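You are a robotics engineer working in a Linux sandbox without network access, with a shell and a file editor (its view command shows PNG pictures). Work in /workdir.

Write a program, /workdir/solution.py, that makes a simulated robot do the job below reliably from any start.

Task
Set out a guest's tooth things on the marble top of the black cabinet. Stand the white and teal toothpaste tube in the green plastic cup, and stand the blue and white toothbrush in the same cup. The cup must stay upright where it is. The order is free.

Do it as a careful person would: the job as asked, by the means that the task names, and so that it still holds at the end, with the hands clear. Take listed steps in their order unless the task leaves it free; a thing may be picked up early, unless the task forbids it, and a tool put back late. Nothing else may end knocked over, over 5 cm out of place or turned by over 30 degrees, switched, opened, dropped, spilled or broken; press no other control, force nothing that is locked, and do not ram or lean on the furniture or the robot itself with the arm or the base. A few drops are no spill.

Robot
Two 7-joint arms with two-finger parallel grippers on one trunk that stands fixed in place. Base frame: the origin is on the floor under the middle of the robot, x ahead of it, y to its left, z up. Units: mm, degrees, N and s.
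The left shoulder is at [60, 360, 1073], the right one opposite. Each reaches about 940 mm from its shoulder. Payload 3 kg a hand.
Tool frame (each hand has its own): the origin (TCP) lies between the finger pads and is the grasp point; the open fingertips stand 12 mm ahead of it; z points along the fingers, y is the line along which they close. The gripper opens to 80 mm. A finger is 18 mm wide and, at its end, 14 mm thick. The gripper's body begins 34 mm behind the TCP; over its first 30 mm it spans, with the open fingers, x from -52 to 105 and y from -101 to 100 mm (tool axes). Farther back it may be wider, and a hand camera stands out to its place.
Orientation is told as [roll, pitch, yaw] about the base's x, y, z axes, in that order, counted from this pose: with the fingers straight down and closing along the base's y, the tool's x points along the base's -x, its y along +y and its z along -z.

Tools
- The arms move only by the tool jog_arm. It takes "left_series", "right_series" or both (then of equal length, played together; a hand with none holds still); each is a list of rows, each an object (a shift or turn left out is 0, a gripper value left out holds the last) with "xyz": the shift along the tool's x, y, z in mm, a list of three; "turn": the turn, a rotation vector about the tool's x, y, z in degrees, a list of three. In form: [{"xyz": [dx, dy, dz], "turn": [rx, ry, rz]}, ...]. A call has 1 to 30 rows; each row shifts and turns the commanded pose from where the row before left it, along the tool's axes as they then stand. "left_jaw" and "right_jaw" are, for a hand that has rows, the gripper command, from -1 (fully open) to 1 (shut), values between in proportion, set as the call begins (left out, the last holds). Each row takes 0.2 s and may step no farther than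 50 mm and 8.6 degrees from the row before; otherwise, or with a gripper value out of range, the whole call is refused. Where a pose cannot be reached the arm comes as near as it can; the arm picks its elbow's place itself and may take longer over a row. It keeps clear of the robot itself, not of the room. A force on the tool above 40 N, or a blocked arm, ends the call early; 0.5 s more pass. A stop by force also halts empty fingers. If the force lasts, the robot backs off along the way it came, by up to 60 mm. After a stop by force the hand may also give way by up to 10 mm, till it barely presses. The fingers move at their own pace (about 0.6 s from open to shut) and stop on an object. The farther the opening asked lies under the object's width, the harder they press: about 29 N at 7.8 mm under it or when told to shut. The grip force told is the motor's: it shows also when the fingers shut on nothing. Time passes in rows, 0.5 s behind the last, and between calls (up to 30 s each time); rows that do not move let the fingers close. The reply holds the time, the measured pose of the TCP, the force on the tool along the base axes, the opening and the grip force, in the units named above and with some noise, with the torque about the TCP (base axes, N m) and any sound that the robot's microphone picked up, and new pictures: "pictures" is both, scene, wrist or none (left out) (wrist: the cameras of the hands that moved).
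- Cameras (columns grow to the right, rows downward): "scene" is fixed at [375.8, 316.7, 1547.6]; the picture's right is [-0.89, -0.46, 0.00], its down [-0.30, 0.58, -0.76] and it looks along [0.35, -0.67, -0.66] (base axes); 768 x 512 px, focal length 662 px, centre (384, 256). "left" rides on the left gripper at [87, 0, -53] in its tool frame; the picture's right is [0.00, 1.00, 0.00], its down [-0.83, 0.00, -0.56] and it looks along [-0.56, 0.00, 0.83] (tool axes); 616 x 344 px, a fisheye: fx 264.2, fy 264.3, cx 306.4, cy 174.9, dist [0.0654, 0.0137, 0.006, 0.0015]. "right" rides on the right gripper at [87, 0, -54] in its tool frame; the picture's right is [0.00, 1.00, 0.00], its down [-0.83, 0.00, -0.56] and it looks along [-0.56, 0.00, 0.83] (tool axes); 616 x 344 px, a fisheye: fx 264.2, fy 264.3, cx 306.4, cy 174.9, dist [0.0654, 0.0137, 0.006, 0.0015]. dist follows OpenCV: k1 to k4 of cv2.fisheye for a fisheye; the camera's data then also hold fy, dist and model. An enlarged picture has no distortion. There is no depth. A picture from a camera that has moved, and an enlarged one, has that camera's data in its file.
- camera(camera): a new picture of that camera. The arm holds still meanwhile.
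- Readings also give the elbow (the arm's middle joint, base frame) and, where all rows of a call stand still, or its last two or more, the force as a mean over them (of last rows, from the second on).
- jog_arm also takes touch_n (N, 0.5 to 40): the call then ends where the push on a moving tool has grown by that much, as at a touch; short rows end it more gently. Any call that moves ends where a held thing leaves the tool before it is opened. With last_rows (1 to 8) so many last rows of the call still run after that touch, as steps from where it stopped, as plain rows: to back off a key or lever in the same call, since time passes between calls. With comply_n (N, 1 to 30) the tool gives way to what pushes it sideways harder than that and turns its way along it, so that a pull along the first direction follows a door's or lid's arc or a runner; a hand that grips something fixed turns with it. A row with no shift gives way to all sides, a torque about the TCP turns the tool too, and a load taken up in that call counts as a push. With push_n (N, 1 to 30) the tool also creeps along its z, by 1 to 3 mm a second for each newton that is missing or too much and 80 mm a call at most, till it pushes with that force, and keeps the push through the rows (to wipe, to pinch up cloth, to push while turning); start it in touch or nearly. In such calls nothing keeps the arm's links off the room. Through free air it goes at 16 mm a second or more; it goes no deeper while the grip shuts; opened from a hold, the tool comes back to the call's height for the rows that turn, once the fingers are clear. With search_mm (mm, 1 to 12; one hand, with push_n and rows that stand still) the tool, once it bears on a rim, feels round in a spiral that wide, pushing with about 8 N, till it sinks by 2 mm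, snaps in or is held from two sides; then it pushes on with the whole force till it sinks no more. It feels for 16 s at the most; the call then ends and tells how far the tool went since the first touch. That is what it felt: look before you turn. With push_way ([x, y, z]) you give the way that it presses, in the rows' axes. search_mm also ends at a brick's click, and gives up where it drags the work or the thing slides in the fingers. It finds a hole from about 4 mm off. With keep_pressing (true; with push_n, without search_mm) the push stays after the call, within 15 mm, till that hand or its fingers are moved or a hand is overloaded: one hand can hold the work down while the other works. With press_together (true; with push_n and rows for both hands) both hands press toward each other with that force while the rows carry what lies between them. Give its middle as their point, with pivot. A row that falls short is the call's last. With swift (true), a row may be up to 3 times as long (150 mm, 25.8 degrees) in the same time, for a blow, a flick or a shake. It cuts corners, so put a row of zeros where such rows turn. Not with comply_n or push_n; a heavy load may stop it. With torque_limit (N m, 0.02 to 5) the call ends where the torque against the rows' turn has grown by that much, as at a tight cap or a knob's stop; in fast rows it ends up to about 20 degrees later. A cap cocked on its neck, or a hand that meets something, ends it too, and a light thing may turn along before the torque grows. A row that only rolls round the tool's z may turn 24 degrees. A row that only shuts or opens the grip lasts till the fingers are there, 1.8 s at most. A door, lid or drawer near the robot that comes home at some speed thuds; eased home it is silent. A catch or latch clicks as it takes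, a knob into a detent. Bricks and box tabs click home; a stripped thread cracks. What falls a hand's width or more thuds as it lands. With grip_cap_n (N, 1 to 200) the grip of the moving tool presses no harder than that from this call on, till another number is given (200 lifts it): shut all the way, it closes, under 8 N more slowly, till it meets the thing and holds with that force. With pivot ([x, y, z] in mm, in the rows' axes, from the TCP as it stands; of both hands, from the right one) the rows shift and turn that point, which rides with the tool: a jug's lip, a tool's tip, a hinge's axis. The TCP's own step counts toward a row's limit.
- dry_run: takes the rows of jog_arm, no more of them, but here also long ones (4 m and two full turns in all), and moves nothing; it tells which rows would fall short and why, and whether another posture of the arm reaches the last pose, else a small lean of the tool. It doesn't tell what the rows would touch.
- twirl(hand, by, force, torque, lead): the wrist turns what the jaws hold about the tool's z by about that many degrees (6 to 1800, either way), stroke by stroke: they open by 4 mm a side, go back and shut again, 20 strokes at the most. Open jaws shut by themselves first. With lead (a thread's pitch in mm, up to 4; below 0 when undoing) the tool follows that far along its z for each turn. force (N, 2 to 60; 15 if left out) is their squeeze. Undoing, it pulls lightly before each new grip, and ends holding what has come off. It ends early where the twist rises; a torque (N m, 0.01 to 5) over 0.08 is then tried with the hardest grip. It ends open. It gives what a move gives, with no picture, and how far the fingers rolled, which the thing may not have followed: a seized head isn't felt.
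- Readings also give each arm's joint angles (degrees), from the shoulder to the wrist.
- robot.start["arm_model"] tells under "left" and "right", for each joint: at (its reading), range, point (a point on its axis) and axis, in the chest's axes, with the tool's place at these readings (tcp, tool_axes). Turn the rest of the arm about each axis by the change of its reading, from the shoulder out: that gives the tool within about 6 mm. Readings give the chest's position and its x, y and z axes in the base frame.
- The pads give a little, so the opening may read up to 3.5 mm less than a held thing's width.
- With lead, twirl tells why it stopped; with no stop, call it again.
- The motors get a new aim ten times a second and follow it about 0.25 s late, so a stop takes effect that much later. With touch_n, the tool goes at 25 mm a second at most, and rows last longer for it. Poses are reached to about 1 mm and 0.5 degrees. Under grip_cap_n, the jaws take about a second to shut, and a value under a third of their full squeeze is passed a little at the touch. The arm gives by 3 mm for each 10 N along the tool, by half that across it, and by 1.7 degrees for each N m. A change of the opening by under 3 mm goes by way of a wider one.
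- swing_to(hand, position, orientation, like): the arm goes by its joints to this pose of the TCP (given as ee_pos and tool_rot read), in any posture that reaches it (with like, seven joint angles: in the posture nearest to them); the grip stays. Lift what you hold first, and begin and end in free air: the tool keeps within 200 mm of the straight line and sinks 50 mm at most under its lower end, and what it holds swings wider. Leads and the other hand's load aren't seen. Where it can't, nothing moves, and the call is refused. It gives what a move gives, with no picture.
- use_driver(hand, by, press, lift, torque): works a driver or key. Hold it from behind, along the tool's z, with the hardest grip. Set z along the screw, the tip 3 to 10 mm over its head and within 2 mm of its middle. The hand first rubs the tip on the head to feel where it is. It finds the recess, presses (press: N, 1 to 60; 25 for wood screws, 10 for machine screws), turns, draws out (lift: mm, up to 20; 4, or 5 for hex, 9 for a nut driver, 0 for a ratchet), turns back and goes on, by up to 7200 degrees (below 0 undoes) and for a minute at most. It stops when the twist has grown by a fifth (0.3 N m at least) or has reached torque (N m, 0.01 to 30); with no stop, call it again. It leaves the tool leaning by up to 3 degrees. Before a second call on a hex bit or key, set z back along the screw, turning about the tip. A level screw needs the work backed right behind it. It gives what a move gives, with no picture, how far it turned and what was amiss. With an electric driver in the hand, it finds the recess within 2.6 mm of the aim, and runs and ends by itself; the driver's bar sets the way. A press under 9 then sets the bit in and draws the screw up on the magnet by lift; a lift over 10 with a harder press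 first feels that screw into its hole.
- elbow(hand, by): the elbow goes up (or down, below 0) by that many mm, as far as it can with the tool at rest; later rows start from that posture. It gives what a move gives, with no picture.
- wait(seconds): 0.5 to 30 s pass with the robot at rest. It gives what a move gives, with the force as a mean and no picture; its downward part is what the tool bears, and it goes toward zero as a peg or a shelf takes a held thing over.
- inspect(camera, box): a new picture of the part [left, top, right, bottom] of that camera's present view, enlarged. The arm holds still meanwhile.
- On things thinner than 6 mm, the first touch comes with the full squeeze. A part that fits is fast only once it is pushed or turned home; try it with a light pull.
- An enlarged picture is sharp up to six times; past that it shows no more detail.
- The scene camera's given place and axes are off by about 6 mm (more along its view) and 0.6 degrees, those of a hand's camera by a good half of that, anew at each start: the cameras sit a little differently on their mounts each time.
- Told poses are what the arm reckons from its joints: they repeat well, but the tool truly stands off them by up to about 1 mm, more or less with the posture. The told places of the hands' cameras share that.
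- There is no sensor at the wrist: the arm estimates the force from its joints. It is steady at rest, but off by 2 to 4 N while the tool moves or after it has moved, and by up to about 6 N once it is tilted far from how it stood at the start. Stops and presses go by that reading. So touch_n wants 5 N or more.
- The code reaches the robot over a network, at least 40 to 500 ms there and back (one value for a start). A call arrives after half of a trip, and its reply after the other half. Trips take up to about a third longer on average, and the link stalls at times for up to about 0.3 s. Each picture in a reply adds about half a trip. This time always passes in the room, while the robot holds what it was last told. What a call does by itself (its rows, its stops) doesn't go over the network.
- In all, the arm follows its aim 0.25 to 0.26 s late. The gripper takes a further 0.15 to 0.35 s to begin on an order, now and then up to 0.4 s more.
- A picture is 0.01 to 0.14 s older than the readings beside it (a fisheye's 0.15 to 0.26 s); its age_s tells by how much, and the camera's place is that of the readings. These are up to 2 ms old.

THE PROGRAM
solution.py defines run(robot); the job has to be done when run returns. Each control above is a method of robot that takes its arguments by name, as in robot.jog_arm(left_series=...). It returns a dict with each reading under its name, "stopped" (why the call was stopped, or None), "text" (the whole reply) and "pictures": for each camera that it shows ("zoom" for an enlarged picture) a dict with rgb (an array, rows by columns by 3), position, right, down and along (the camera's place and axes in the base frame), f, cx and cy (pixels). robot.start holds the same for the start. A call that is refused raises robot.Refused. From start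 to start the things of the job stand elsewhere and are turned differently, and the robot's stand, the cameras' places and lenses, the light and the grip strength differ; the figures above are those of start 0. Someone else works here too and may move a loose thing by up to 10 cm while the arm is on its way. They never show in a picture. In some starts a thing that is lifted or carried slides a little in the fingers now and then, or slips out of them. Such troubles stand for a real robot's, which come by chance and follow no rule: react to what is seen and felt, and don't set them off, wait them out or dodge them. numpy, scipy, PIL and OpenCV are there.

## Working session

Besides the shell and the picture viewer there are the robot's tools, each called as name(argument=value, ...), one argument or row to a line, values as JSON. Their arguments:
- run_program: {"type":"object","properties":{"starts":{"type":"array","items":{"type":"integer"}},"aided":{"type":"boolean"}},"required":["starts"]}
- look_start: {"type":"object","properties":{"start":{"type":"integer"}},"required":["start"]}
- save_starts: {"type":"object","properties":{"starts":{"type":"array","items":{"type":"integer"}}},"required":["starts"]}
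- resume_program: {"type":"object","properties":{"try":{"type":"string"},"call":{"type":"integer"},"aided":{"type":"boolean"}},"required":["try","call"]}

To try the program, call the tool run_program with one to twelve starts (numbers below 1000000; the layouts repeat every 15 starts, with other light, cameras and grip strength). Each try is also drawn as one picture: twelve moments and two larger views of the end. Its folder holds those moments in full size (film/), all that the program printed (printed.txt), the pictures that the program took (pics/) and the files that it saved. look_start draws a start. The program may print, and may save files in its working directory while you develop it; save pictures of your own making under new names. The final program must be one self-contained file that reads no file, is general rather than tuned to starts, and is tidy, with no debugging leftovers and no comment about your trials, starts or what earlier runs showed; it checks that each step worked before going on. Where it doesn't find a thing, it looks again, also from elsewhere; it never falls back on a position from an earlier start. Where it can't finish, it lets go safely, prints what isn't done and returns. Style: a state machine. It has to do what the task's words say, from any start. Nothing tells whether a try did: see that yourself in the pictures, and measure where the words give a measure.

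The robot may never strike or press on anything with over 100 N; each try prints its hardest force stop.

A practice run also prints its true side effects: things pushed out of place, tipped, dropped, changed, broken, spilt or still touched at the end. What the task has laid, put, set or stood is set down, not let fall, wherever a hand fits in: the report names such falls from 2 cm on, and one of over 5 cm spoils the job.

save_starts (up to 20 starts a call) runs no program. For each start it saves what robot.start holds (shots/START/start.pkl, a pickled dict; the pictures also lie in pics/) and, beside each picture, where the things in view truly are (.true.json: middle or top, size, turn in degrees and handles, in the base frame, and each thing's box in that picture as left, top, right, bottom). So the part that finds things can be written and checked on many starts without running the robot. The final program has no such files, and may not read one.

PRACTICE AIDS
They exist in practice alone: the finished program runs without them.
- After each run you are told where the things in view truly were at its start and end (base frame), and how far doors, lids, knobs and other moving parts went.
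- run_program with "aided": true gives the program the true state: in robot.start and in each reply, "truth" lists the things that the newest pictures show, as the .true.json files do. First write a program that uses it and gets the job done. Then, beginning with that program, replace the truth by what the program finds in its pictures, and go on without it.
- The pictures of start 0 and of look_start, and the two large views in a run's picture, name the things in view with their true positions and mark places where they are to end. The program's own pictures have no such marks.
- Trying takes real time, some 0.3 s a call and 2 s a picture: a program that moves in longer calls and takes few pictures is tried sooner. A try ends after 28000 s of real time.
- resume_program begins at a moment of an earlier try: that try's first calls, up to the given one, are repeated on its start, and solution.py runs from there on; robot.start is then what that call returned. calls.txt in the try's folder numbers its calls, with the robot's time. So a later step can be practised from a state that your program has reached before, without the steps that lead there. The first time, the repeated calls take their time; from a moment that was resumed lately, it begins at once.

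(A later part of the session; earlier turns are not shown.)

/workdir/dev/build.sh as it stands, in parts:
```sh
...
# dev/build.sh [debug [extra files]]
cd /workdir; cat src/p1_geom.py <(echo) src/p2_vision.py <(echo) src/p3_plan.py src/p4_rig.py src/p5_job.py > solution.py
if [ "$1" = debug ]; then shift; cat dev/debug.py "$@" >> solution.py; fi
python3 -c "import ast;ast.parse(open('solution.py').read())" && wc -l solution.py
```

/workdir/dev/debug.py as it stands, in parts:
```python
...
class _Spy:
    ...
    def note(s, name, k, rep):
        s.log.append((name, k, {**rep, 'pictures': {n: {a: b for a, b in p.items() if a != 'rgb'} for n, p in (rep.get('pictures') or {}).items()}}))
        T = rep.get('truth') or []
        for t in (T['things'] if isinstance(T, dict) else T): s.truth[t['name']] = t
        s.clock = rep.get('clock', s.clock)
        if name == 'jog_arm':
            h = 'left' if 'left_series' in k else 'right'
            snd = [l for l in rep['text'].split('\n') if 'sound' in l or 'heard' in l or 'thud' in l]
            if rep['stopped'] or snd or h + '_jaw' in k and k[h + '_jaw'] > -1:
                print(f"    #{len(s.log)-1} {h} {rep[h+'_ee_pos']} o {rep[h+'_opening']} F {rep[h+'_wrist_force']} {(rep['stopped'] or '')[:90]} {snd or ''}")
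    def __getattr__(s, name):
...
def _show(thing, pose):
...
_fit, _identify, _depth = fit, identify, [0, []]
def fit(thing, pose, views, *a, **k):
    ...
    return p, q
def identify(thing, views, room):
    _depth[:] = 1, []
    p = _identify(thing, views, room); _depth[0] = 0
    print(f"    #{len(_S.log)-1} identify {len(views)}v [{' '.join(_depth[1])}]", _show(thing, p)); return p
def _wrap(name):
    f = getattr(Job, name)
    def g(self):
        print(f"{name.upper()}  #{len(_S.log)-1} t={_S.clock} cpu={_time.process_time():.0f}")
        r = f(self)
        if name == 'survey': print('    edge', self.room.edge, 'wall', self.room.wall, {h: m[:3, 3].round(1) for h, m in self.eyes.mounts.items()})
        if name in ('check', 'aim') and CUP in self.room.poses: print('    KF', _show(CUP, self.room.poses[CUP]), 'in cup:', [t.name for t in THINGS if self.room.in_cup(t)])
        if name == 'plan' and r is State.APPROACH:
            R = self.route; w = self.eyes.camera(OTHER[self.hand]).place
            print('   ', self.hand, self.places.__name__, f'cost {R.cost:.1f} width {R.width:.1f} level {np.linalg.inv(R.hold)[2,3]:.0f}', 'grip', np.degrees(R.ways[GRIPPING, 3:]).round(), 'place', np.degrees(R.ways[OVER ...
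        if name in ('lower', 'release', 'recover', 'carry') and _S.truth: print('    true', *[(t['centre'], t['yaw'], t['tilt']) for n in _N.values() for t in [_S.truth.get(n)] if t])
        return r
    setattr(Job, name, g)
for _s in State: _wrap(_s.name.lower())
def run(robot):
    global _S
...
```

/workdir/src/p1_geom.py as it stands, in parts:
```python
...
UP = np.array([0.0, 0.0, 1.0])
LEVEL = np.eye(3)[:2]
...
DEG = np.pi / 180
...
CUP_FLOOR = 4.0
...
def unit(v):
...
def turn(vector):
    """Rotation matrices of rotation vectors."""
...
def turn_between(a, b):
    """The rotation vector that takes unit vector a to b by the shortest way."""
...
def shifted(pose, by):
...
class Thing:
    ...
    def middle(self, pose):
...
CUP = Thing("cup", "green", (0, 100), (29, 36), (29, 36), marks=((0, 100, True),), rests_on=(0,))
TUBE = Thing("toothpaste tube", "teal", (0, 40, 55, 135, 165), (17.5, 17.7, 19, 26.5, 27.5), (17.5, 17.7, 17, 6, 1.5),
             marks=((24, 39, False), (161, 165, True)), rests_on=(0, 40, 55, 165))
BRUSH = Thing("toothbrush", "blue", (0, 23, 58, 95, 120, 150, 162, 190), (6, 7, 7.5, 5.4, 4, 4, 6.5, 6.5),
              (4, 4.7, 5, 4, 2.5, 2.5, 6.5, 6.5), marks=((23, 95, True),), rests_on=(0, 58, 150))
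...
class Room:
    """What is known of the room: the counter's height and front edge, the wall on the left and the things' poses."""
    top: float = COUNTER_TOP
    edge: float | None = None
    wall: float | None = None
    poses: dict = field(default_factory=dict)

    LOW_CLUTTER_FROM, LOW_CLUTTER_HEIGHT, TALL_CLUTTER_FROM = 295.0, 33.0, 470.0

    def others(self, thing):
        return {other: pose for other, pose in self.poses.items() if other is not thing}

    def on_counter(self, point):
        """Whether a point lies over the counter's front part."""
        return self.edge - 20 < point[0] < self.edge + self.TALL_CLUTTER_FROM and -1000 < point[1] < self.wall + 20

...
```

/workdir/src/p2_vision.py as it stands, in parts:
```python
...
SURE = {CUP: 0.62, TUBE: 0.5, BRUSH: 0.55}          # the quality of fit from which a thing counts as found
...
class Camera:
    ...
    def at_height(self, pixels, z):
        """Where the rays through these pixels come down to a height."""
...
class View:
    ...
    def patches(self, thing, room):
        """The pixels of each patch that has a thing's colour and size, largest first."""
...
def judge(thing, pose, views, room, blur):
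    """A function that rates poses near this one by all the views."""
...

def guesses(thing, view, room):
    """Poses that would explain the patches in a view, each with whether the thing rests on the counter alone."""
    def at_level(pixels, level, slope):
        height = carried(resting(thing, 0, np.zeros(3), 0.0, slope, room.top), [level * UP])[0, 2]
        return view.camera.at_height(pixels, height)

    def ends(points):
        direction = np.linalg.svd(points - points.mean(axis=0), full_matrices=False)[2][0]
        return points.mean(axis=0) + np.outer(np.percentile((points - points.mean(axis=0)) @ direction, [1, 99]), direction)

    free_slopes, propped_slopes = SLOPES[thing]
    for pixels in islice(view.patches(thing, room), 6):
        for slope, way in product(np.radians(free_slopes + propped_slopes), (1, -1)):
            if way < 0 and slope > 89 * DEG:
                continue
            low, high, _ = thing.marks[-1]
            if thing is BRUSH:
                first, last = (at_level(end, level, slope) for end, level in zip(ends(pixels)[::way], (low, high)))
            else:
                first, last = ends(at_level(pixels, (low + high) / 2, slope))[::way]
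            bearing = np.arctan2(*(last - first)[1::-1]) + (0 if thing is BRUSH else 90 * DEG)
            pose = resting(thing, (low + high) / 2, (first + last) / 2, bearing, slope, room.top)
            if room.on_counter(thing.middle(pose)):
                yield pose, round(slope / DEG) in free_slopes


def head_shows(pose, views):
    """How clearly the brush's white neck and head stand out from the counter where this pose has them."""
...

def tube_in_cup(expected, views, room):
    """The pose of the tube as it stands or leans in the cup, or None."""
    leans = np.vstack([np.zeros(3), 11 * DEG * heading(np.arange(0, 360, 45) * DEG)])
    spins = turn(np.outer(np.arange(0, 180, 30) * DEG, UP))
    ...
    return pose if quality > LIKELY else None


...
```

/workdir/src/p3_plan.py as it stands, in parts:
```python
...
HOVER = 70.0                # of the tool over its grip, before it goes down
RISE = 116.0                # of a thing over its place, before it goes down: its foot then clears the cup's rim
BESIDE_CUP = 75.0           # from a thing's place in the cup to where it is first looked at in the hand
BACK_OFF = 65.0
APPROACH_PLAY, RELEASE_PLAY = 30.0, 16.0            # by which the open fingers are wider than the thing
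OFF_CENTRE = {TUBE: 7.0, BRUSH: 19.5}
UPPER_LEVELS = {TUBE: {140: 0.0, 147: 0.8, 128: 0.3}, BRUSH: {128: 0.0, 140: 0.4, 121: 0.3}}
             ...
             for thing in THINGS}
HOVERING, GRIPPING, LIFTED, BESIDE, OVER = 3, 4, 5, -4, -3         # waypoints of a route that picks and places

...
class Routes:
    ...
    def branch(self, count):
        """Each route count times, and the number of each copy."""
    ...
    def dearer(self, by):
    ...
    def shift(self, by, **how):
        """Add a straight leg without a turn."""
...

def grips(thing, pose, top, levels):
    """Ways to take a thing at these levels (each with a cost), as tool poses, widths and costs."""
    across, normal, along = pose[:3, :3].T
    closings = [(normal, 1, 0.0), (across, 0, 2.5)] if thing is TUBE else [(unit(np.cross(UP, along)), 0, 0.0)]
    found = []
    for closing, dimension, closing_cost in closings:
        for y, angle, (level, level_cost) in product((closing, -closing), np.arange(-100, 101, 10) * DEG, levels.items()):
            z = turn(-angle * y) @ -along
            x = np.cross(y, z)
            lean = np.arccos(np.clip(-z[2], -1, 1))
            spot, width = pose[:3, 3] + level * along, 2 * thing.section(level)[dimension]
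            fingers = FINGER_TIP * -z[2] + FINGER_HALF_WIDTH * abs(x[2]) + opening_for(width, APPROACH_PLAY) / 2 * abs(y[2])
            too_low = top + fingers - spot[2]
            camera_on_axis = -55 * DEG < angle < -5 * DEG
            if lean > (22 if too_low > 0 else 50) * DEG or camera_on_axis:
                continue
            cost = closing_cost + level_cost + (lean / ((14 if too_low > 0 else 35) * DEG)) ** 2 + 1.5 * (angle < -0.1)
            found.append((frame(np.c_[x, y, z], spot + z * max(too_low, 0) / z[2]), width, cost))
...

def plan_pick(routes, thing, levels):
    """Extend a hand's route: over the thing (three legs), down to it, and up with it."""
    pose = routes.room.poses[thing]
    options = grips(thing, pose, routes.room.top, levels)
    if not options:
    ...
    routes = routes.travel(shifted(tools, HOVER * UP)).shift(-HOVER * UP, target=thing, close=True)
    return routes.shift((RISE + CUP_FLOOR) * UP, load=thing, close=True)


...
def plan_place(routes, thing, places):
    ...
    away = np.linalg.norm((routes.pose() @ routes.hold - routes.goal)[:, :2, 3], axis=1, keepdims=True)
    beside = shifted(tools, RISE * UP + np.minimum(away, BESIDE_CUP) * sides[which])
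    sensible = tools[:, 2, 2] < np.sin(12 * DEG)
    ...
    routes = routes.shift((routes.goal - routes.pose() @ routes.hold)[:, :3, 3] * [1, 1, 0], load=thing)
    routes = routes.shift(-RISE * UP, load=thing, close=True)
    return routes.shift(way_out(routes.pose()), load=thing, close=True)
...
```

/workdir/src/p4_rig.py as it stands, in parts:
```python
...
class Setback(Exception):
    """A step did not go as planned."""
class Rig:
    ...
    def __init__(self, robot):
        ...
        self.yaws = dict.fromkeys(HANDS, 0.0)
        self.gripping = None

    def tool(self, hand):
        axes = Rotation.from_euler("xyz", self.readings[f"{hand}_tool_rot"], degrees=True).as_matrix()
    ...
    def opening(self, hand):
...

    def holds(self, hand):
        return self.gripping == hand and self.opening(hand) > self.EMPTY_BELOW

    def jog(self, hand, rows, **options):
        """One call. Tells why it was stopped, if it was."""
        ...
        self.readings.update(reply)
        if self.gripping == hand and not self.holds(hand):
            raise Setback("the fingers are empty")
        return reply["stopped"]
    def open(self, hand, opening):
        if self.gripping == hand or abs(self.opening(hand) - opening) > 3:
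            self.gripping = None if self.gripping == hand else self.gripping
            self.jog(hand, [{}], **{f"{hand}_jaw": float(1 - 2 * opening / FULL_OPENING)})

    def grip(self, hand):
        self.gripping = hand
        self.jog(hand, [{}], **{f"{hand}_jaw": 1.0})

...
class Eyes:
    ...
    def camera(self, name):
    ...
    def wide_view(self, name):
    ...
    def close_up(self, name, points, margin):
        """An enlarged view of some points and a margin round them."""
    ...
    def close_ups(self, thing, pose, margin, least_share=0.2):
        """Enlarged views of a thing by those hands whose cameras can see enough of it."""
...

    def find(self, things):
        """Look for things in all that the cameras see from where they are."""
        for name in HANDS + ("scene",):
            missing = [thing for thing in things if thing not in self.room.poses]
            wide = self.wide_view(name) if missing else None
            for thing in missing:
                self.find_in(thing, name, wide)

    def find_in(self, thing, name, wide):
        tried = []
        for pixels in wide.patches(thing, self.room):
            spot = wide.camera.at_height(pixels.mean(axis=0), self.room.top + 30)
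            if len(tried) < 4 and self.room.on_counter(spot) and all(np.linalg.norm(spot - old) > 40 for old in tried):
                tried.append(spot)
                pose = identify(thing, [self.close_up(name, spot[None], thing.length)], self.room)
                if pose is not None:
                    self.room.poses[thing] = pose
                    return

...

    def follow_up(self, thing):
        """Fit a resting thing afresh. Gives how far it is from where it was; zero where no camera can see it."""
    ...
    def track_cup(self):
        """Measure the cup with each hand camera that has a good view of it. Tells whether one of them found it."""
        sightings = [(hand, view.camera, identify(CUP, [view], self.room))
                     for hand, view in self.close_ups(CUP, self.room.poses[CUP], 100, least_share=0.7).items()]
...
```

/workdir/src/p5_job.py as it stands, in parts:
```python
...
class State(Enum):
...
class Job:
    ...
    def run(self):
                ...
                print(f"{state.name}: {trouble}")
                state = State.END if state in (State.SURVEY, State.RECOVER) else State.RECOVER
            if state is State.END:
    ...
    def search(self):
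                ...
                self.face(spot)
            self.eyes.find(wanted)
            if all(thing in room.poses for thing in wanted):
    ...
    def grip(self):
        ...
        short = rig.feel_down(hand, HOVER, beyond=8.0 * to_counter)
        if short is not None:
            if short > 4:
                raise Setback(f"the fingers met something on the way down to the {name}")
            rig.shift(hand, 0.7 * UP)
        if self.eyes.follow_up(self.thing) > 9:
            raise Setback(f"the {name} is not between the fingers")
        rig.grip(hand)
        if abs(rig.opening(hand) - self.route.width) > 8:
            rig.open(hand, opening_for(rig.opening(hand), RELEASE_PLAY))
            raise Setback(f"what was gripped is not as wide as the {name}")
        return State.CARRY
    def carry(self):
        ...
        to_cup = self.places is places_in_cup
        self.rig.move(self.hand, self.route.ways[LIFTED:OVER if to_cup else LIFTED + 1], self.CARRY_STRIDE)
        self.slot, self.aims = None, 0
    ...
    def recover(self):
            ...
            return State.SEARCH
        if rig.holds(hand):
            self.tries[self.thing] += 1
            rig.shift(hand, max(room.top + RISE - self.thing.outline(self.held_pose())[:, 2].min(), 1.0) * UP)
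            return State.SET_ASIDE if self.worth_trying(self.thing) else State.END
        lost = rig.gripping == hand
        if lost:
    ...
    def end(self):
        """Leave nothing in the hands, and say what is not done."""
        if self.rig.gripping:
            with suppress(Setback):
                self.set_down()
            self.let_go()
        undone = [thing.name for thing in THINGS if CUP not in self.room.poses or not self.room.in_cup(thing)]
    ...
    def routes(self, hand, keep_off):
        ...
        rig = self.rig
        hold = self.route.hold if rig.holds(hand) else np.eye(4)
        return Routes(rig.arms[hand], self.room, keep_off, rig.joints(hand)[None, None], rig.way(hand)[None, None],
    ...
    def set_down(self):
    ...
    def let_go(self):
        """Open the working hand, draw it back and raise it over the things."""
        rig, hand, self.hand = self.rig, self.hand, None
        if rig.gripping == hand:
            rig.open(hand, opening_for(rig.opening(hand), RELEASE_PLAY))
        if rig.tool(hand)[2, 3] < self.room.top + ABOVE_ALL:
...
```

View /workdir/dev/v.png

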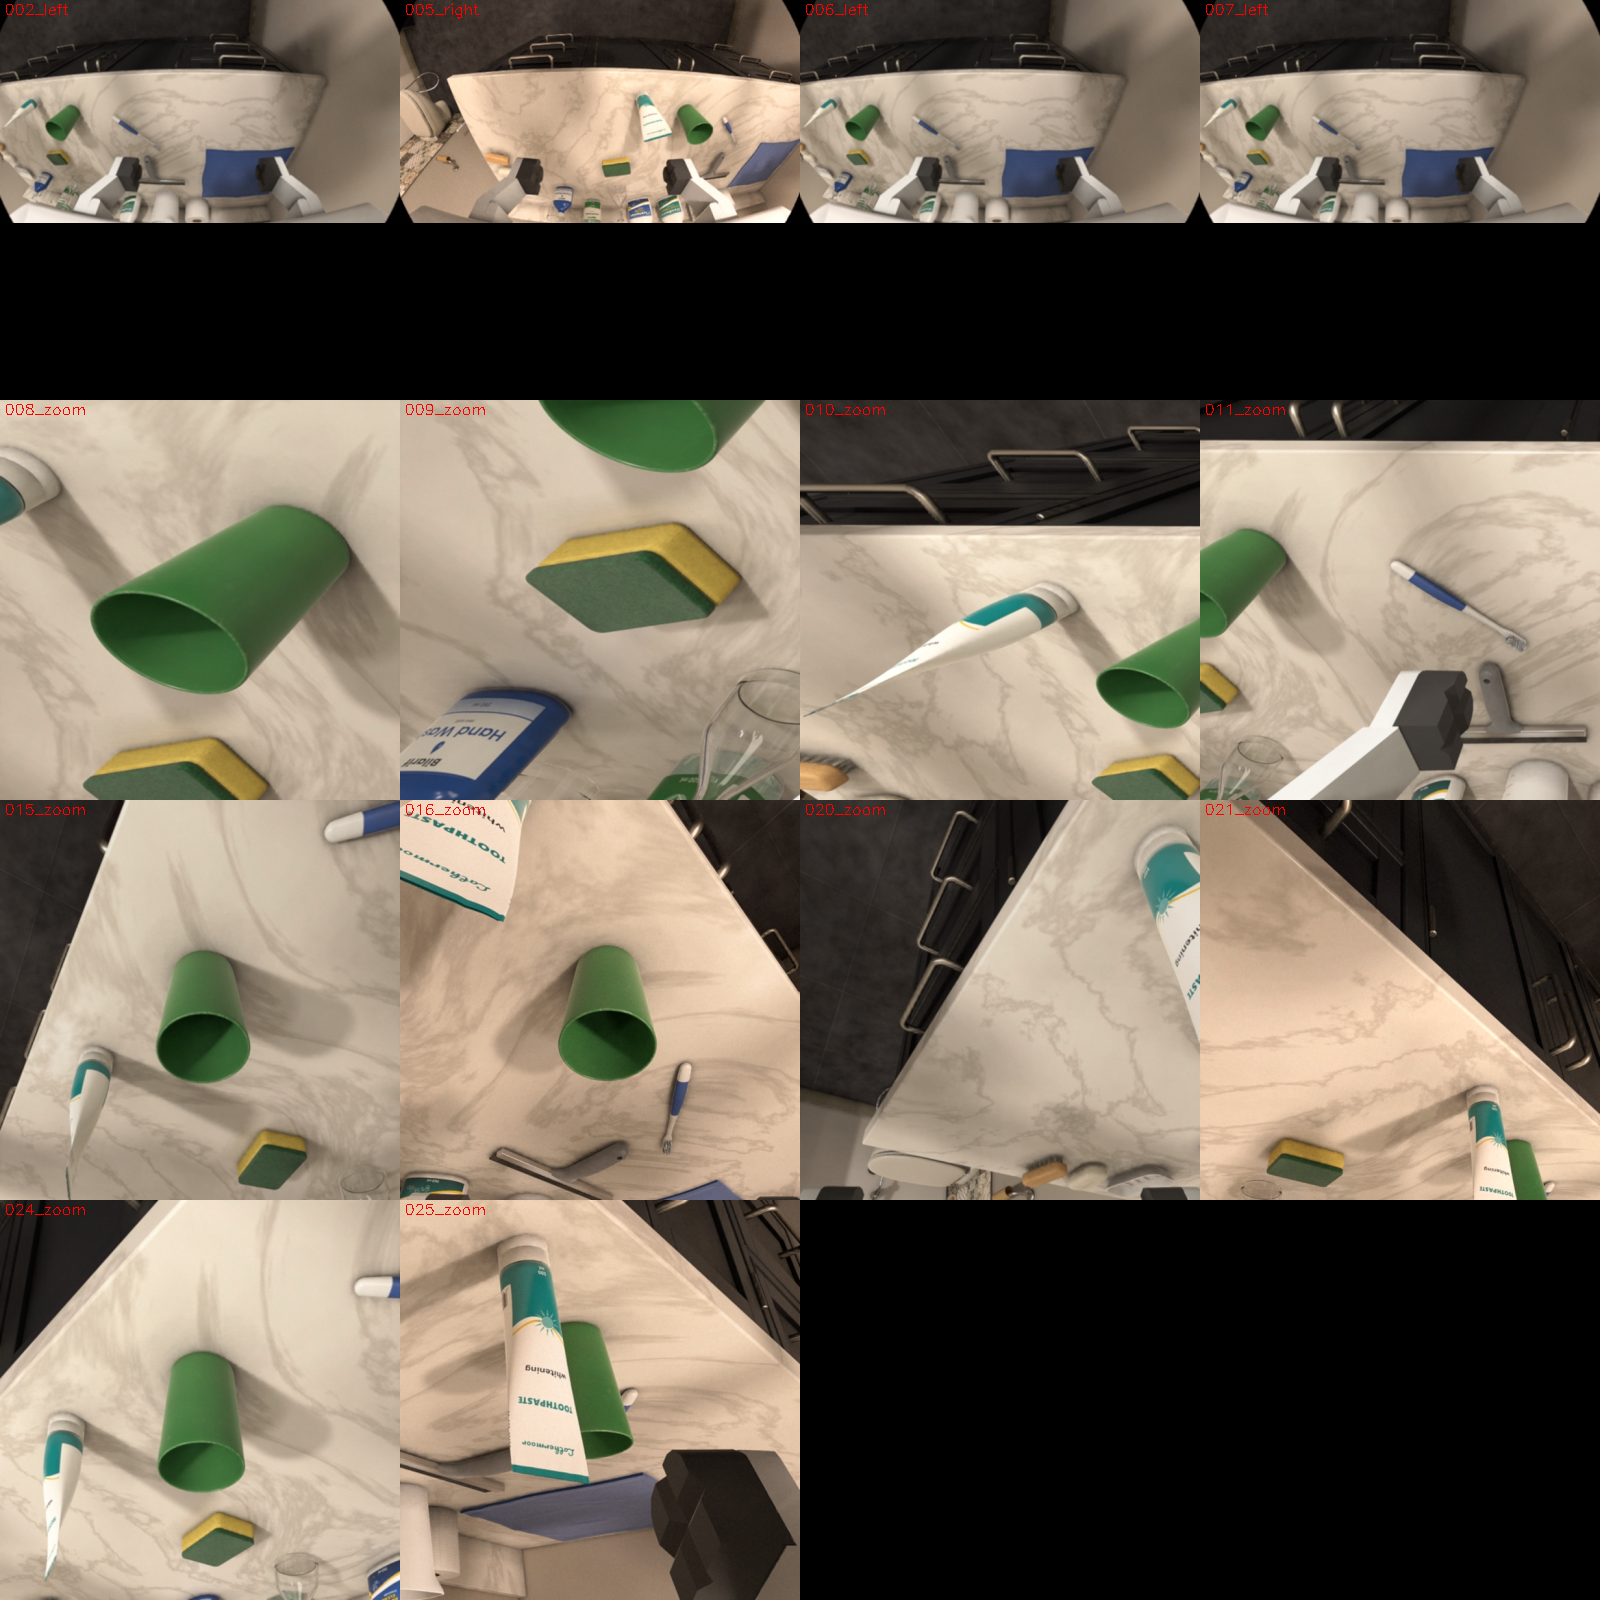

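```bash
cd /workdir && cat > dev/ed.py <<'E'
def ed(p,*pairs):
    p='/workdir/src/'+p if not p.startswith(('/','dev')) else p; s=open(p).read()
    for a,b in zip(pairs[::2],pairs[1::2]):
        assert s.count(a)==1,(s.count(a),a); s=s.replace(a,b)
    open(p,'w').write(s)
def between(p,a,b,new):
    p='/workdir/src/'+p if not p.startswith(('/','dev')) else p; s=open(p).read(); assert s.count(a)==1,(s.count(a),a); i=s.index(a); j=s.index(b,i+1) if b else len(s)
    open(p,'w').write(s[:i]+new+s[j:])
E
python3 - <<'E'
import sys; sys.path.insert(0,'dev')
from ed import *
ed('p3_plan.py',
'''    return routes.shift((RISE + CUP_FLOOR) * UP, load=thing, close=True)
''','''    routes = routes.shift(LIFT / 2 * UP, load=thing, close=True)
    too_near_edge = max(routes.room.edge + SAFE_FROM_EDGE - thing.middle(pose)[0], 0.0)
    routes, which = routes.branch(3)
    inward = too_near_edge * which / 2
    return routes.dearer((too_near_edge - inward) / 15).shift(np.outer(inward, [1, 0, 0]) + LIFT / 2 * UP, load=thing)
''',
'over the thing (three legs), down to it, and up with it."""','over the thing (three legs), down to it, up with it, and in from the counter\'s edge."""',
'RISE = 116.0                # of a thing over its place, before it goes down: its foot then clears the cup\'s rim\n',
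'''LIFT = 46.0                 # things are carried low and well in from the counter's edge, in case they slip
SAFE_FROM_EDGE = 190.0
OVER_RIM = 18.0             # of a thing's foot, before it goes into the cup
''',
'OFF_CENTRE = {TUBE: 7.0,','OFF_CENTRE = {TUBE: 6.0,',
'HOVERING, GRIPPING, LIFTED, BESIDE, OVER = 3, 4, 5, -4, -3 ','HOVERING, GRIPPING, LIFTED, BESIDE, OVER = 3, 4, 6, -4, -3 ',
'''    beside = shifted(tools, RISE * UP + np.minimum''','''    rise = CUP.length - CUP_FLOOR + OVER_RIM if places is places_in_cup else LIFT
    beside = shifted(tools, rise * UP + np.minimum''',
'routes.shift(-RISE * UP,','routes.shift(-rise * UP,',
'def grips(thing, pose, top, levels):','def grips(thing, room, levels):',
'''    across, normal, along = pose[:3, :3].T
    closings''','''    pose = room.poses[thing]
    across, normal, along = pose[:3, :3].T
    closings''',
'too_low = top + fingers','too_low = room.top + fingers',
'''            if lean > (22 if too_low > 0 else 50) * DEG or camera_on_axis:''','''            blocked = any(np.linalg.norm((spot - other)[:2]) < 22 for other in room.blocked)
            if lean > (22 if too_low > 0 else 50) * DEG or camera_on_axis or blocked:''',
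'(lean / ((14 if too_low > 0 else 35) * DEG))','(lean / ((7 if too_low > 0 else 25) * DEG))',
'grips(thing, pose, routes.room.top, levels)','grips(thing, routes.room, levels)',
)
between('p3_plan.py','''        for y, angle, (level, level_cost) in product(''','''            x = np.cross(y, z)''','''        down = unit(closing[2] * closing - UP)
        for y, tip, (level, level_cost) in product((closing, -closing), np.arange(-50, 51, 10) * DEG, levels.items()):
            z = turn(tip * y) @ down
''')
ed('p3_plan.py','''            lean = np.arccos(np.clip(-z[2], -1, 1))
''','''            lean, angle = np.arccos(np.clip(-z[2], -1, 1)), turn_between(z, -along) @ y
''')
ed('p1_geom.py','''    poses: dict = field(default_factory=dict)
''','''    poses: dict = field(default_factory=dict)
    blocked: list = field(default_factory=list)     # spots where the fingers could not get down
''')
between('p2_vision.py','def identify(','def tube_in_cup','''def identify(thing, views, room):
    """The pose of a thing that explains these enlarged views best, and its quality; None and 0 if none does well."""
    ranked = sorted((guess for view in views for guess in guesses(thing, view, room)),
                    key=lambda guess: -judge(thing, guess[0], views, room, 2.5)(guess[0]) * (1.3 if guess[1] else 1))
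    known = [(room.poses[thing], True)] if thing in room.poses else []
    best, best_merit = (None, 0.0), -np.inf
    for guess, free in known + ranked[:6]:
        if free:
            pose, quality = fit(thing, guess, views, room, 6 * LEVEL, () if thing is CUP else 6 * DEG * UP, tie=0.003)
        else:
            pose, quality = fit(thing, guess, views, room, 4 * np.eye(3), 7 * DEG * np.eye(3))
            quality *= 0.8
        merit = quality + (head_shows(pose, views) if thing is BRUSH else 0)
        if quality > SURE[thing] and merit > best_merit:
            best, best_merit = (pose, quality), merit
    return best


''')
between('p4_rig.py','    def find(self, things):','    def follow_up','''    def find(self, things):
        """Look for things in all that the cameras see from where they are."""
        wide_views = {name: self.wide_view(name) for name in self.lenses}
        for thing in things:
            sightings = [identify(thing, [self.close_up(name, spot[None], 1.1 * thing.length)], self.room)
                         for name, view in wide_views.items() for spot in likely_spots(thing, view, self.room)]
            self.room.note(thing, max(sightings, key=lambda sighting: sighting[1], default=(None, 0.0))[0])

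    def find_again(self, thing):
        """Look closely at where a thing was. Tells whether it is there or close by; if not, its pose is forgotten."""
        views = self.close_ups(thing, self.room.poses.pop(thing), 80)
        return self.room.note(thing, identify(thing, list(views.values()), self.room)[0])

''')
ed('p2_vision.py','def guesses(','''def likely_spots(thing, view, room):
    """A few spots on the counter where a view shows a thing's colour."""
    spots = []
    for pixels in view.patches(thing, room):
        spot = view.camera.at_height(pixels.mean(axis=0), room.top + 30)
        if room.on_counter(spot) and all(np.linalg.norm(spot - other) > 50 for other in spots):
            spots.append(spot)
    return spots[:3]


def guesses(''')
ed('p1_geom.py','''    def others(self, thing):''','''    def note(self, thing, pose):
        """Keep a thing's pose, if there is one, and tell whether there is."""
        if pose is not None:
            self.poses[thing] = pose
        return pose is not None

    def others(self, thing):''')
ed('p4_rig.py',
'identify(CUP, [view], self.room))','identify(CUP, [view], self.room)[0])',
'''            if pose is not None:
                room.poses[thing] = pose
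''','''            room.note(thing, pose)
''',
'''        self.gripping = None

    def tool''','''        self.shut = self.loaded = None          # the hand that was told to grip, and the one that still holds

    def tool''',
'''    def holds(self, hand):
        return self.gripping == hand and self.opening(hand) > self.EMPTY_BELOW

''','',
'''        if self.gripping == hand and not self.holds(hand):
            raise''','''        if self.loaded == hand and (self.opening(hand) < self.EMPTY_BELOW or "left the tool" in (reply["stopped"] or "")):
            self.loaded = None
            raise''',
'''        if self.gripping == hand or abs(self.opening(hand) - opening) > 3:
            self.gripping = None if self.gripping == hand else self.gripping
            self.jog''','''        if self.shut == hand:
            self.shut = self.loaded = None
        if abs(self.opening(hand) - opening) > 2:
            self.jog''',
'self.gripping = hand\n','self.shut = self.loaded = hand\n')
ed('p5_job.py',
'self.eyes.find(wanted)','self.eyes.find([thing for thing in wanted if thing not in room.poses])',
'''        if short is not None:
            if short > 4:
                raise Setback(f"the fingers met something on the way down to the {name}")
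            rig.shift(hand, 0.7 * UP)
        if self.eyes.follow_up(self.thing) > 9:
            raise Setback(f"the {name} is not between the fingers")
''','''        if self.eyes.follow_up(self.thing) > 9:
            raise Setback(f"the {name} is not between the fingers")
        if short is not None and short > 4:
            self.room.blocked.append(rig.tool(hand)[:3, 3])
            raise Setback(f"the fingers met something on the way down to the {name}")
''',
'self.route.ways[LIFTED:OVER if to_cup else LIFTED + 1]','self.route.ways[GRIPPING + 1:(BESIDE if to_cup else LIFTED) + 1]',
'        if rig.holds(hand):\n','        if rig.loaded:\n',
'room.top + RISE - self','room.top + CUP.length + OVER_RIM - self',
'lost = rig.gripping == hand','lost = rig.shut == hand',
'''        if self.rig.gripping:
            with suppress(Setback):
                self.set_down()
            self.let_go()''','''        if self.rig.loaded:
            with suppress(Setback):
                self.set_down()
        if self.hand:
            self.let_go()''',
'if rig.holds(hand) else','if rig.loaded == hand else',
'        if rig.gripping == hand:\n','        if rig.shut == hand:\n',
'state in (State.SURVEY, State.RECOVER)','state is State.SURVEY')
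ed('dev/debug.py',"p = _identify(thing, views, room); _depth[0] = 0","p, q = _identify(thing, views, room); _depth[0] = 0","_show(thing, p)); return p\n","_show(thing, p)); return p, q\n",
"o {rep[h+'_opening']} F","o {rep[h+'_opening']} g {rep[h+'_grasp_force']} F")
E
dev/build.sh debug
```

```text
1461 solution.py
```

run_program(
  starts=[2,6,7,8,9,10,11,12,13,14],
  aided=true,
)

```text
start 2: the program ran to its end; ended at 331 s after 287 calls; force stops 0; side effects: none; picture: runs/010_start2/film.png
truly, at the start (base frame, mm): toothpaste tube middle [652.0, -104.0, 942.0], turned -56.0 degrees; beaker top [833.0, -47.0, 864.0], turned 18.0 degrees; toothbrush middle [656.0, 461.0, 868.0], turned 78.0 degrees; plastic cup middle [833.0, -47.0, 910.0], turned 18.0 degrees; sponge middle [920.0, -220.0, 876.0]
truly, at the end (base frame, mm): toothpaste tube middle [832.0, -54.0, 946.0], turned 0.0 degrees; toothbrush middle [856.0, -37.0, 952.0], turned -21.0 degrees; plastic cup middle [833.0, -47.0, 910.0], turned 18.0 degrees; sponge middle [920.0, -220.0, 876.0]; bud vase middle [1080.0, -200.0, 935.0], turned -90.0 degrees; bathroom spray trigger middle [1187.0, -56.0, 1085.0], turned to -0.0 degrees (shut 0.0, open 20.0); soap dispenser pump middle [1100.0, -420.0, 1018.0], slid to -0.0 (shut 0.0, open 13.0); squeegee middle [970.0, 200.0, 872.0], turned -90.0 degrees
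truly, parts that move: soap dispenser pump slides from 0 (shut) to 13 (open) mm: -0 at the start, -0 to -0 on the way, -0 at the end; glass spray trigger turns from 0 (shut) to 20 (open) degrees: -0 at the start, -0 to -0 on the way, -0 at the end; bathroom spray trigger turns from 0 (shut) to 20 (open) degrees: -0 at the start, -0 to -0 on the way, -0 at the end; top left drawer slides from 0 (shut) to 420 (open) mm: -0 at the start, -0 to -0 on the way, -0 at the end; middle left drawer slides from 0 (shut) to 420 (open) mm: 0 at the start, 0 to 0 on the way, 0 at the end

start 6: the program ran to its end; ended at 196 s after 117 calls; force stops 0; side effects: none; picture: runs/010_start6/film.png
truly, at the start (base frame, mm): toothpaste tube middle [546.0, -221.0, 942.0], turned -70.0 degrees; beaker top [596.0, -77.0, 864.0], turned -86.0 degrees; toothbrush middle [677.0, 137.0, 868.0], turned 45.0 degrees; plastic cup middle [596.0, -77.0, 910.0], turned -86.0 degrees; sponge middle [820.0, -270.0, 876.0]; squeegee middle [870.0, 150.0, 872.0], turned -90.0 degrees
truly, at the end (base frame, mm): toothpaste tube middle [596.0, -83.0, 946.0], turned 0.0 degrees; beaker top [596.0, -77.0, 864.0], turned -85.0 degrees; toothbrush middle [619.0, -65.0, 953.0], turned -18.0 degrees; plastic cup middle [596.0, -77.0, 910.0], turned -85.0 degrees; sponge middle [820.0, -270.0, 876.0]
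truly, parts that move: top left drawer slides from 0 (shut) to 420 (open) mm: -0 at the start, -0 to -0 on the way, -0 at the end

start 7: the program ran to its end; ended at 151 s after 119 calls; force stops 0; side effects: none; picture: runs/010_start7/film.png
truly, at the start (base frame, mm): toothpaste tube middle [626.0, -85.0, 942.0], turned -119.0 degrees; beaker top [777.0, -34.0, 864.0], turned -164.0 degrees; toothbrush middle [528.0, 142.0, 868.0], turned -57.0 degrees; plastic cup middle [777.0, -34.0, 910.0], turned -164.0 degrees; sponge middle [820.0, -220.0, 876.0]; squeegee middle [870.0, 200.0, 872.0], turned -90.0 degrees
truly, at the end (base frame, mm): toothpaste tube middle [780.0, -42.0, 946.0], turned 179.0 degrees; beaker top [777.0, -35.0, 864.0], turned -164.0 degrees; toothbrush middle [778.0, -23.0, 959.0], turned -92.0 degrees; plastic cup middle [777.0, -35.0, 910.0], turned -164.0 degrees; sponge middle [820.0, -220.0, 876.0]; glass spray trigger middle [1079.0, 90.0, 1085.0], turned to -0.0 degrees (shut 0.0, open 20.0); squeegee middle [870.0, 200.0, 872.0], turned -90.0 degrees; bathroom spray trigger middle [1087.0, -56.0, 1085.0], turned to -0.0 degrees (shut 0.0, open 20.0); bud vase middle [980.0, -200.0, 935.0], turned -90.0 degrees; bathroom spray middle [1100.0, -90.0, 995.0], turned -70.0 degrees; glass spray middle [1100.0, 60.0, 995.0], turned -55.0 degrees; measuring jug middle [1080.0, 230.0, 932.0], turned -30.0 degrees
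truly, parts that move: bathroom spray trigger turns from 0 (shut) to 20 (open) degrees: -0 at the start, -0 to -0 on the way, -0 at the end; glass spray trigger turns from 0 (shut) to 20 (open) degrees: -0 at the start, -0 to -0 on the way, -0 at the end; soap dispenser pump slides from 0 (shut) to 13 (open) mm: -0 at the start, -0 to -0 on the way, -0 at the end; left cupboard door turns from 0 (shut) to 105 (open) degrees: 0 at the start, 0 to 0 on the way, 0 at the end

start 8: the program ran to its end; ended at 132 s after 97 calls; force stops 0; side effects: none; picture: runs/010_start8/film.png
truly, at the start (base frame, mm): toothpaste tube middle [605.0, -262.0, 942.0], turned 27.0 degrees; beaker top [817.0, -135.0, 864.0], turned -171.0 degrees; toothbrush middle [606.0, -41.0, 868.0], turned 6.0 degrees; sponge middle [870.0, -270.0, 876.0]
truly, at the end (base frame, mm): toothpaste tube middle [819.0, -141.0, 946.0], turned 0.0 degrees; beaker top [817.0, -135.0, 864.0], turned -171.0 degrees; toothbrush middle [819.0, -103.0, 958.0], turned 83.0 degrees; plastic cup middle [817.0, -135.0, 910.0], turned -171.0 degrees; sponge middle [870.0, -270.0, 876.0]; bud vase middle [1030.0, -250.0, 935.0], turned -90.0 degrees; squeegee middle [920.0, 150.0, 872.0], turned -90.0 degrees; soap dispenser pump middle [1050.0, -470.0, 1018.0], slid to -0.0 (shut 0.0, open 13.0); bathroom spray trigger middle [1137.0, -106.0, 1085.0], turned to -0.0 degrees (shut 0.0, open 20.0); glass spray trigger middle [1129.0, 40.0, 1085.0], turned to -0.0 degrees (shut 0.0, open 20.0); lid middle [1160.0, -360.0, 1061.0], turned -90.0 degrees; bathroom spray middle [1150.0, -140.0, 995.0], turned -70.0 degrees; soap dispenser middle [1050.0, -480.0, 928.0], turned -90.0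 degrees; glass spray middle [1150.0, 10.0, 995.0], turned -55.0 degrees
truly, parts that move: bathroom spray trigger turns from 0 (shut) to 20 (open) degrees: -0 at the start, -0 to -0 on the way, -0 at the end; soap dispenser pump slides from 0 (shut) to 13 (open) mm: -0 at the start, -0 to -0 on the way, -0 at the end; glass spray trigger turns from 0 (shut) to 20 (open) degrees: -0 at the start, -0 to -0 on the way, -0 at the end; left cupboard door turns from 0 (shut) to 105 (open) degrees: 0 at the start, 0 to 0 on the way, 0 at the end; right cupboard door turns from 0 (shut) to 105 (open) degrees: 0 at the start, 0 to 0 on the way, 0 at the end

start 9: the program ran to its end; ended at 156 s after 120 calls; force stops 0; side effects: none; picture: runs/010_start9/film.png
truly, at the start (base frame, mm): toothpaste tube middle [858.0, -428.0, 942.0], turned -12.0 degrees; beaker top [642.0, -97.0, 864.0], turned -123.0 degrees; toothbrush middle [721.0, 263.0, 868.0], turned -153.0 degrees; plastic cup middle [642.0, -97.0, 910.0], turned -123.0 degrees
truly, at the end (base frame, mm): toothpaste tube middle [644.0, -104.0, 946.0], turned 0.0 degrees; beaker top [642.0, -97.0, 864.0], turned -123.0 degrees; toothbrush middle [642.0, -86.0, 959.0], turned -77.0 degrees; plastic cup middle [642.0, -97.0, 910.0], turned -123.0 degrees
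truly, parts that move: soap dispenser pump slides from 0 (shut) to 13 (open) mm: -0 at the start, -0 to -0 on the way, -0 at the end; top right drawer slides from 0 (shut) to 420 (open) mm: 0 at the start, 0 to 0 on the way, 0 at the end; top left drawer slides from 0 (shut) to 420 (open) mm: -0 at the start, -0 to -0 on the way, -0 at the end; left cupboard door turns from 0 (shut) to 105 (open) degrees: 0 at the start, 0 to 0 on the way, 0 at the end; middle left drawer slides from 0 (shut) to 420 (open) mm: 0 at the start, 0 to 0 on the way, 0 at the end

start 10: the program ran to its end; ended at 127 s after 100 calls; force stops 0; side effects: none; picture: runs/010_start10/film.png
truly, at the start (base frame, mm): toothpaste tube middle [625.0, -250.0, 942.0], turned -124.0 degrees; beaker top [722.0, -154.0, 864.0], turned -22.0 degrees; toothbrush middle [558.0, 30.0, 868.0], turned -115.0 degrees; plastic cup middle [722.0, -154.0, 910.0], turned -22.0 degrees
truly, at the end (base frame, mm): toothpaste tube middle [725.0, -160.0, 946.0], turned -180.0 degrees; beaker top [722.0, -154.0, 864.0], turned -22.0 degrees; toothbrush middle [718.0, -141.0, 959.0], turned -91.0 degrees; plastic cup middle [722.0, -154.0, 910.0], turned -22.0 degrees; sponge middle [820.0, -270.0, 876.0]; bud vase middle [980.0, -250.0, 935.0], turned -90.0 degrees; soap dispenser pump middle [1000.0, -470.0, 1018.0], slid to -0.0 (shut 0.0, open 13.0)
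truly, parts that move: glass spray trigger turns from 0 (shut) to 20 (open) degrees: -0 at the start, -0 to -0 on the way, -0 at the end; bathroom spray trigger turns from 0 (shut) to 20 (open) degrees: -0 at the start, -0 to -0 on the way, -0 at the end; soap dispenser pump slides from 0 (shut) to 13 (open) mm: -0 at the start, -0 to -0 on the way, -0 at the end; left cupboard door turns from 0 (shut) to 105 (open) degrees: 0 at the start, 0 to 0 on the way, 0 at the end

start 11: the program ran to its end; ended at 146 s after 99 calls; force stops 0; side effects: none; picture: runs/010_start11/film.png
truly, at the start (base frame, mm): toothpaste tube middle [849.0, -358.0, 942.0], turned -5.0 degrees; beaker top [719.0, -241.0, 864.0], turned 123.0 degrees; toothbrush middle [665.0, 362.0, 868.0], turned -53.0 degrees; squeegee middle [920.0, 200.0, 872.0], turned -90.0 degrees
truly, at the end (base frame, mm): toothpaste tube middle [721.0, -247.0, 946.0], turned 0.0 degrees; beaker top [719.0, -241.0, 864.0], turned 123.0 degrees; toothbrush middle [744.0, -231.0, 954.0], turned -29.0 degrees; plastic cup middle [719.0, -241.0, 910.0], turned 123.0 degrees; sponge middle [870.0, -220.0, 876.0]; soap dispenser pump middle [1050.0, -420.0, 1018.0], slid to -0.0 (shut 0.0, open 13.0)
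truly, parts that move: soap dispenser pump slides from 0 (shut) to 13 (open) mm: -0 at the start, -0 to -0 on the way, -0 at the end; top right drawer slides from 0 (shut) to 420 (open) mm: 0 at the start, 0 to 0 on the way, 0 at the end; bathroom spray trigger turns from 0 (shut) to 20 (open) degrees: -0 at the start, -0 to -0 on the way, -0 at the end; glass spray trigger turns from 0 (shut) to 20 (open) degrees: -0 at the start, -0 to -0 on the way, -0 at the end; top left drawer slides from 0 (shut) to 420 (open) mm: -0 at the start, -0 to -0 on the way, -0 at the end; middle left drawer slides from 0 (shut) to 420 (open) mm: 0 at the start, 0 to 0 on the way, 0 at the end

start 12: the program ran to its end; ended at 312 s after 244 calls; force stops 0; side effects: none; picture: runs/010_start12/film.png
truly, at the start (base frame, mm): toothpaste tube middle [617.0, -345.0, 942.0], turned -177.0 degrees; beaker top [523.0, 147.0, 864.0], turned 144.0 degrees; toothbrush middle [654.0, 358.0, 868.0], turned -38.0 degrees; plastic cup middle [523.0, 147.0, 910.0], turned 144.0 degrees; sponge middle [820.0, -270.0, 876.0]; bud vase middle [980.0, -250.0, 935.0], turned -90.0 degrees; bathroom spray trigger middle [1087.0, -106.0, 1085.0], turned to -0.0 degrees (shut 0.0, open 20.0)
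truly, at the end (base frame, mm): toothpaste tube middle [617.0, -345.0, 942.0], turned -177.0 degrees; beaker top [523.0, 147.0, 864.0], turned 144.0 degrees; toothbrush middle [533.0, 171.0, 946.0], turned 74.0 degrees; plastic cup middle [523.0, 147.0, 910.0], turned 144.0 degrees
truly, parts that move: bathroom spray trigger turns from 0 (shut) to 20 (open) degrees: -0 at the start, -0 to -0 on the way, -0 at the end; soap dispenser pump slides from 0 (shut) to 13 (open) mm: -0 at the start, -0 to -0 on the way, -0 at the end; top right drawer slides from 0 (shut) to 420 (open) mm: 0 at the start, 0 to 0 on the way, 0 at the end; glass spray trigger turns from 0 (shut) to 20 (open) degrees: -0 at the start, -0 to -0 on the way, -0 at the end; top left drawer slides from 0 (shut) to 420 (open) mm: -0 at the start, -0 to -0 on the way, -0 at the end; middle left drawer slides from 0 (shut) to 420 (open) mm: 0 at the start, 0 to 0 on the way, 0 at the end

start 13: the program ran to its end; ended at 130 s after 113 calls; force stops 0; side effects: none; picture: runs/010_start13/film.png
truly, at the start (base frame, mm): toothpaste tube middle [711.0, -350.0, 942.0], turned 64.0 degrees; beaker top [561.0, -194.0, 864.0], turned -169.0 degrees; toothbrush middle [730.0, -55.0, 868.0], turned -174.0 degrees; plastic cup middle [561.0, -194.0, 910.0], turned -169.0 degrees
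truly, at the end (base frame, mm): toothpaste tube middle [562.0, -200.0, 946.0], turned 0.0 degrees; beaker top [561.0, -194.0, 864.0], turned -169.0 degrees; toothbrush middle [586.0, -184.0, 953.0], turned -27.0 degrees; plastic cup middle [561.0, -194.0, 910.0], turned -169.0 degrees
truly, parts that move: soap dispenser pump slides from 0 (shut) to 13 (open) mm: -0 at the start, -0 to -0 on the way, -0 at the end; top right drawer slides from 0 (shut) to 420 (open) mm: 0 at the start, 0 to 0 on the way, 0 at the end; right cupboard door turns from 0 (shut) to 105 (open) degrees: 0 at the start, 0 to 0 on the way, 0 at the end

start 14: the program ran to its end; ended at 160 s after 124 calls; force stops 0; side effects: none; picture: runs/010_start14/film.png
truly, at the start (base frame, mm): toothpaste tube middle [672.0, -113.0, 942.0], turned -36.0 degrees; beaker top [688.0, 56.0, 864.0], turned -146.0 degrees; toothbrush middle [712.0, 409.0, 868.0], turned -76.0 degrees; plastic cup middle [688.0, 56.0, 910.0], turned -146.0 degrees; sponge middle [920.0, -220.0, 876.0]
truly, at the end (base frame, mm): toothpaste tube middle [688.0, 52.0, 946.0], turned -1.0 degrees; beaker top [688.0, 56.0, 864.0], turned -146.0 degrees; toothbrush middle [687.0, 71.0, 959.0], turned -89.0 degrees; plastic cup middle [688.0, 56.0, 910.0], turned -146.0 degrees
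truly, parts that move: top left drawer slides from 0 (shut) to 420 (open) mm: -0 at the start, -0 to -0 on the way, -0 at the end; middle left drawer slides from 0 (shut) to 420 (open) mm: 0 at the start, 0 to 0 on the way, 0 at the end
```

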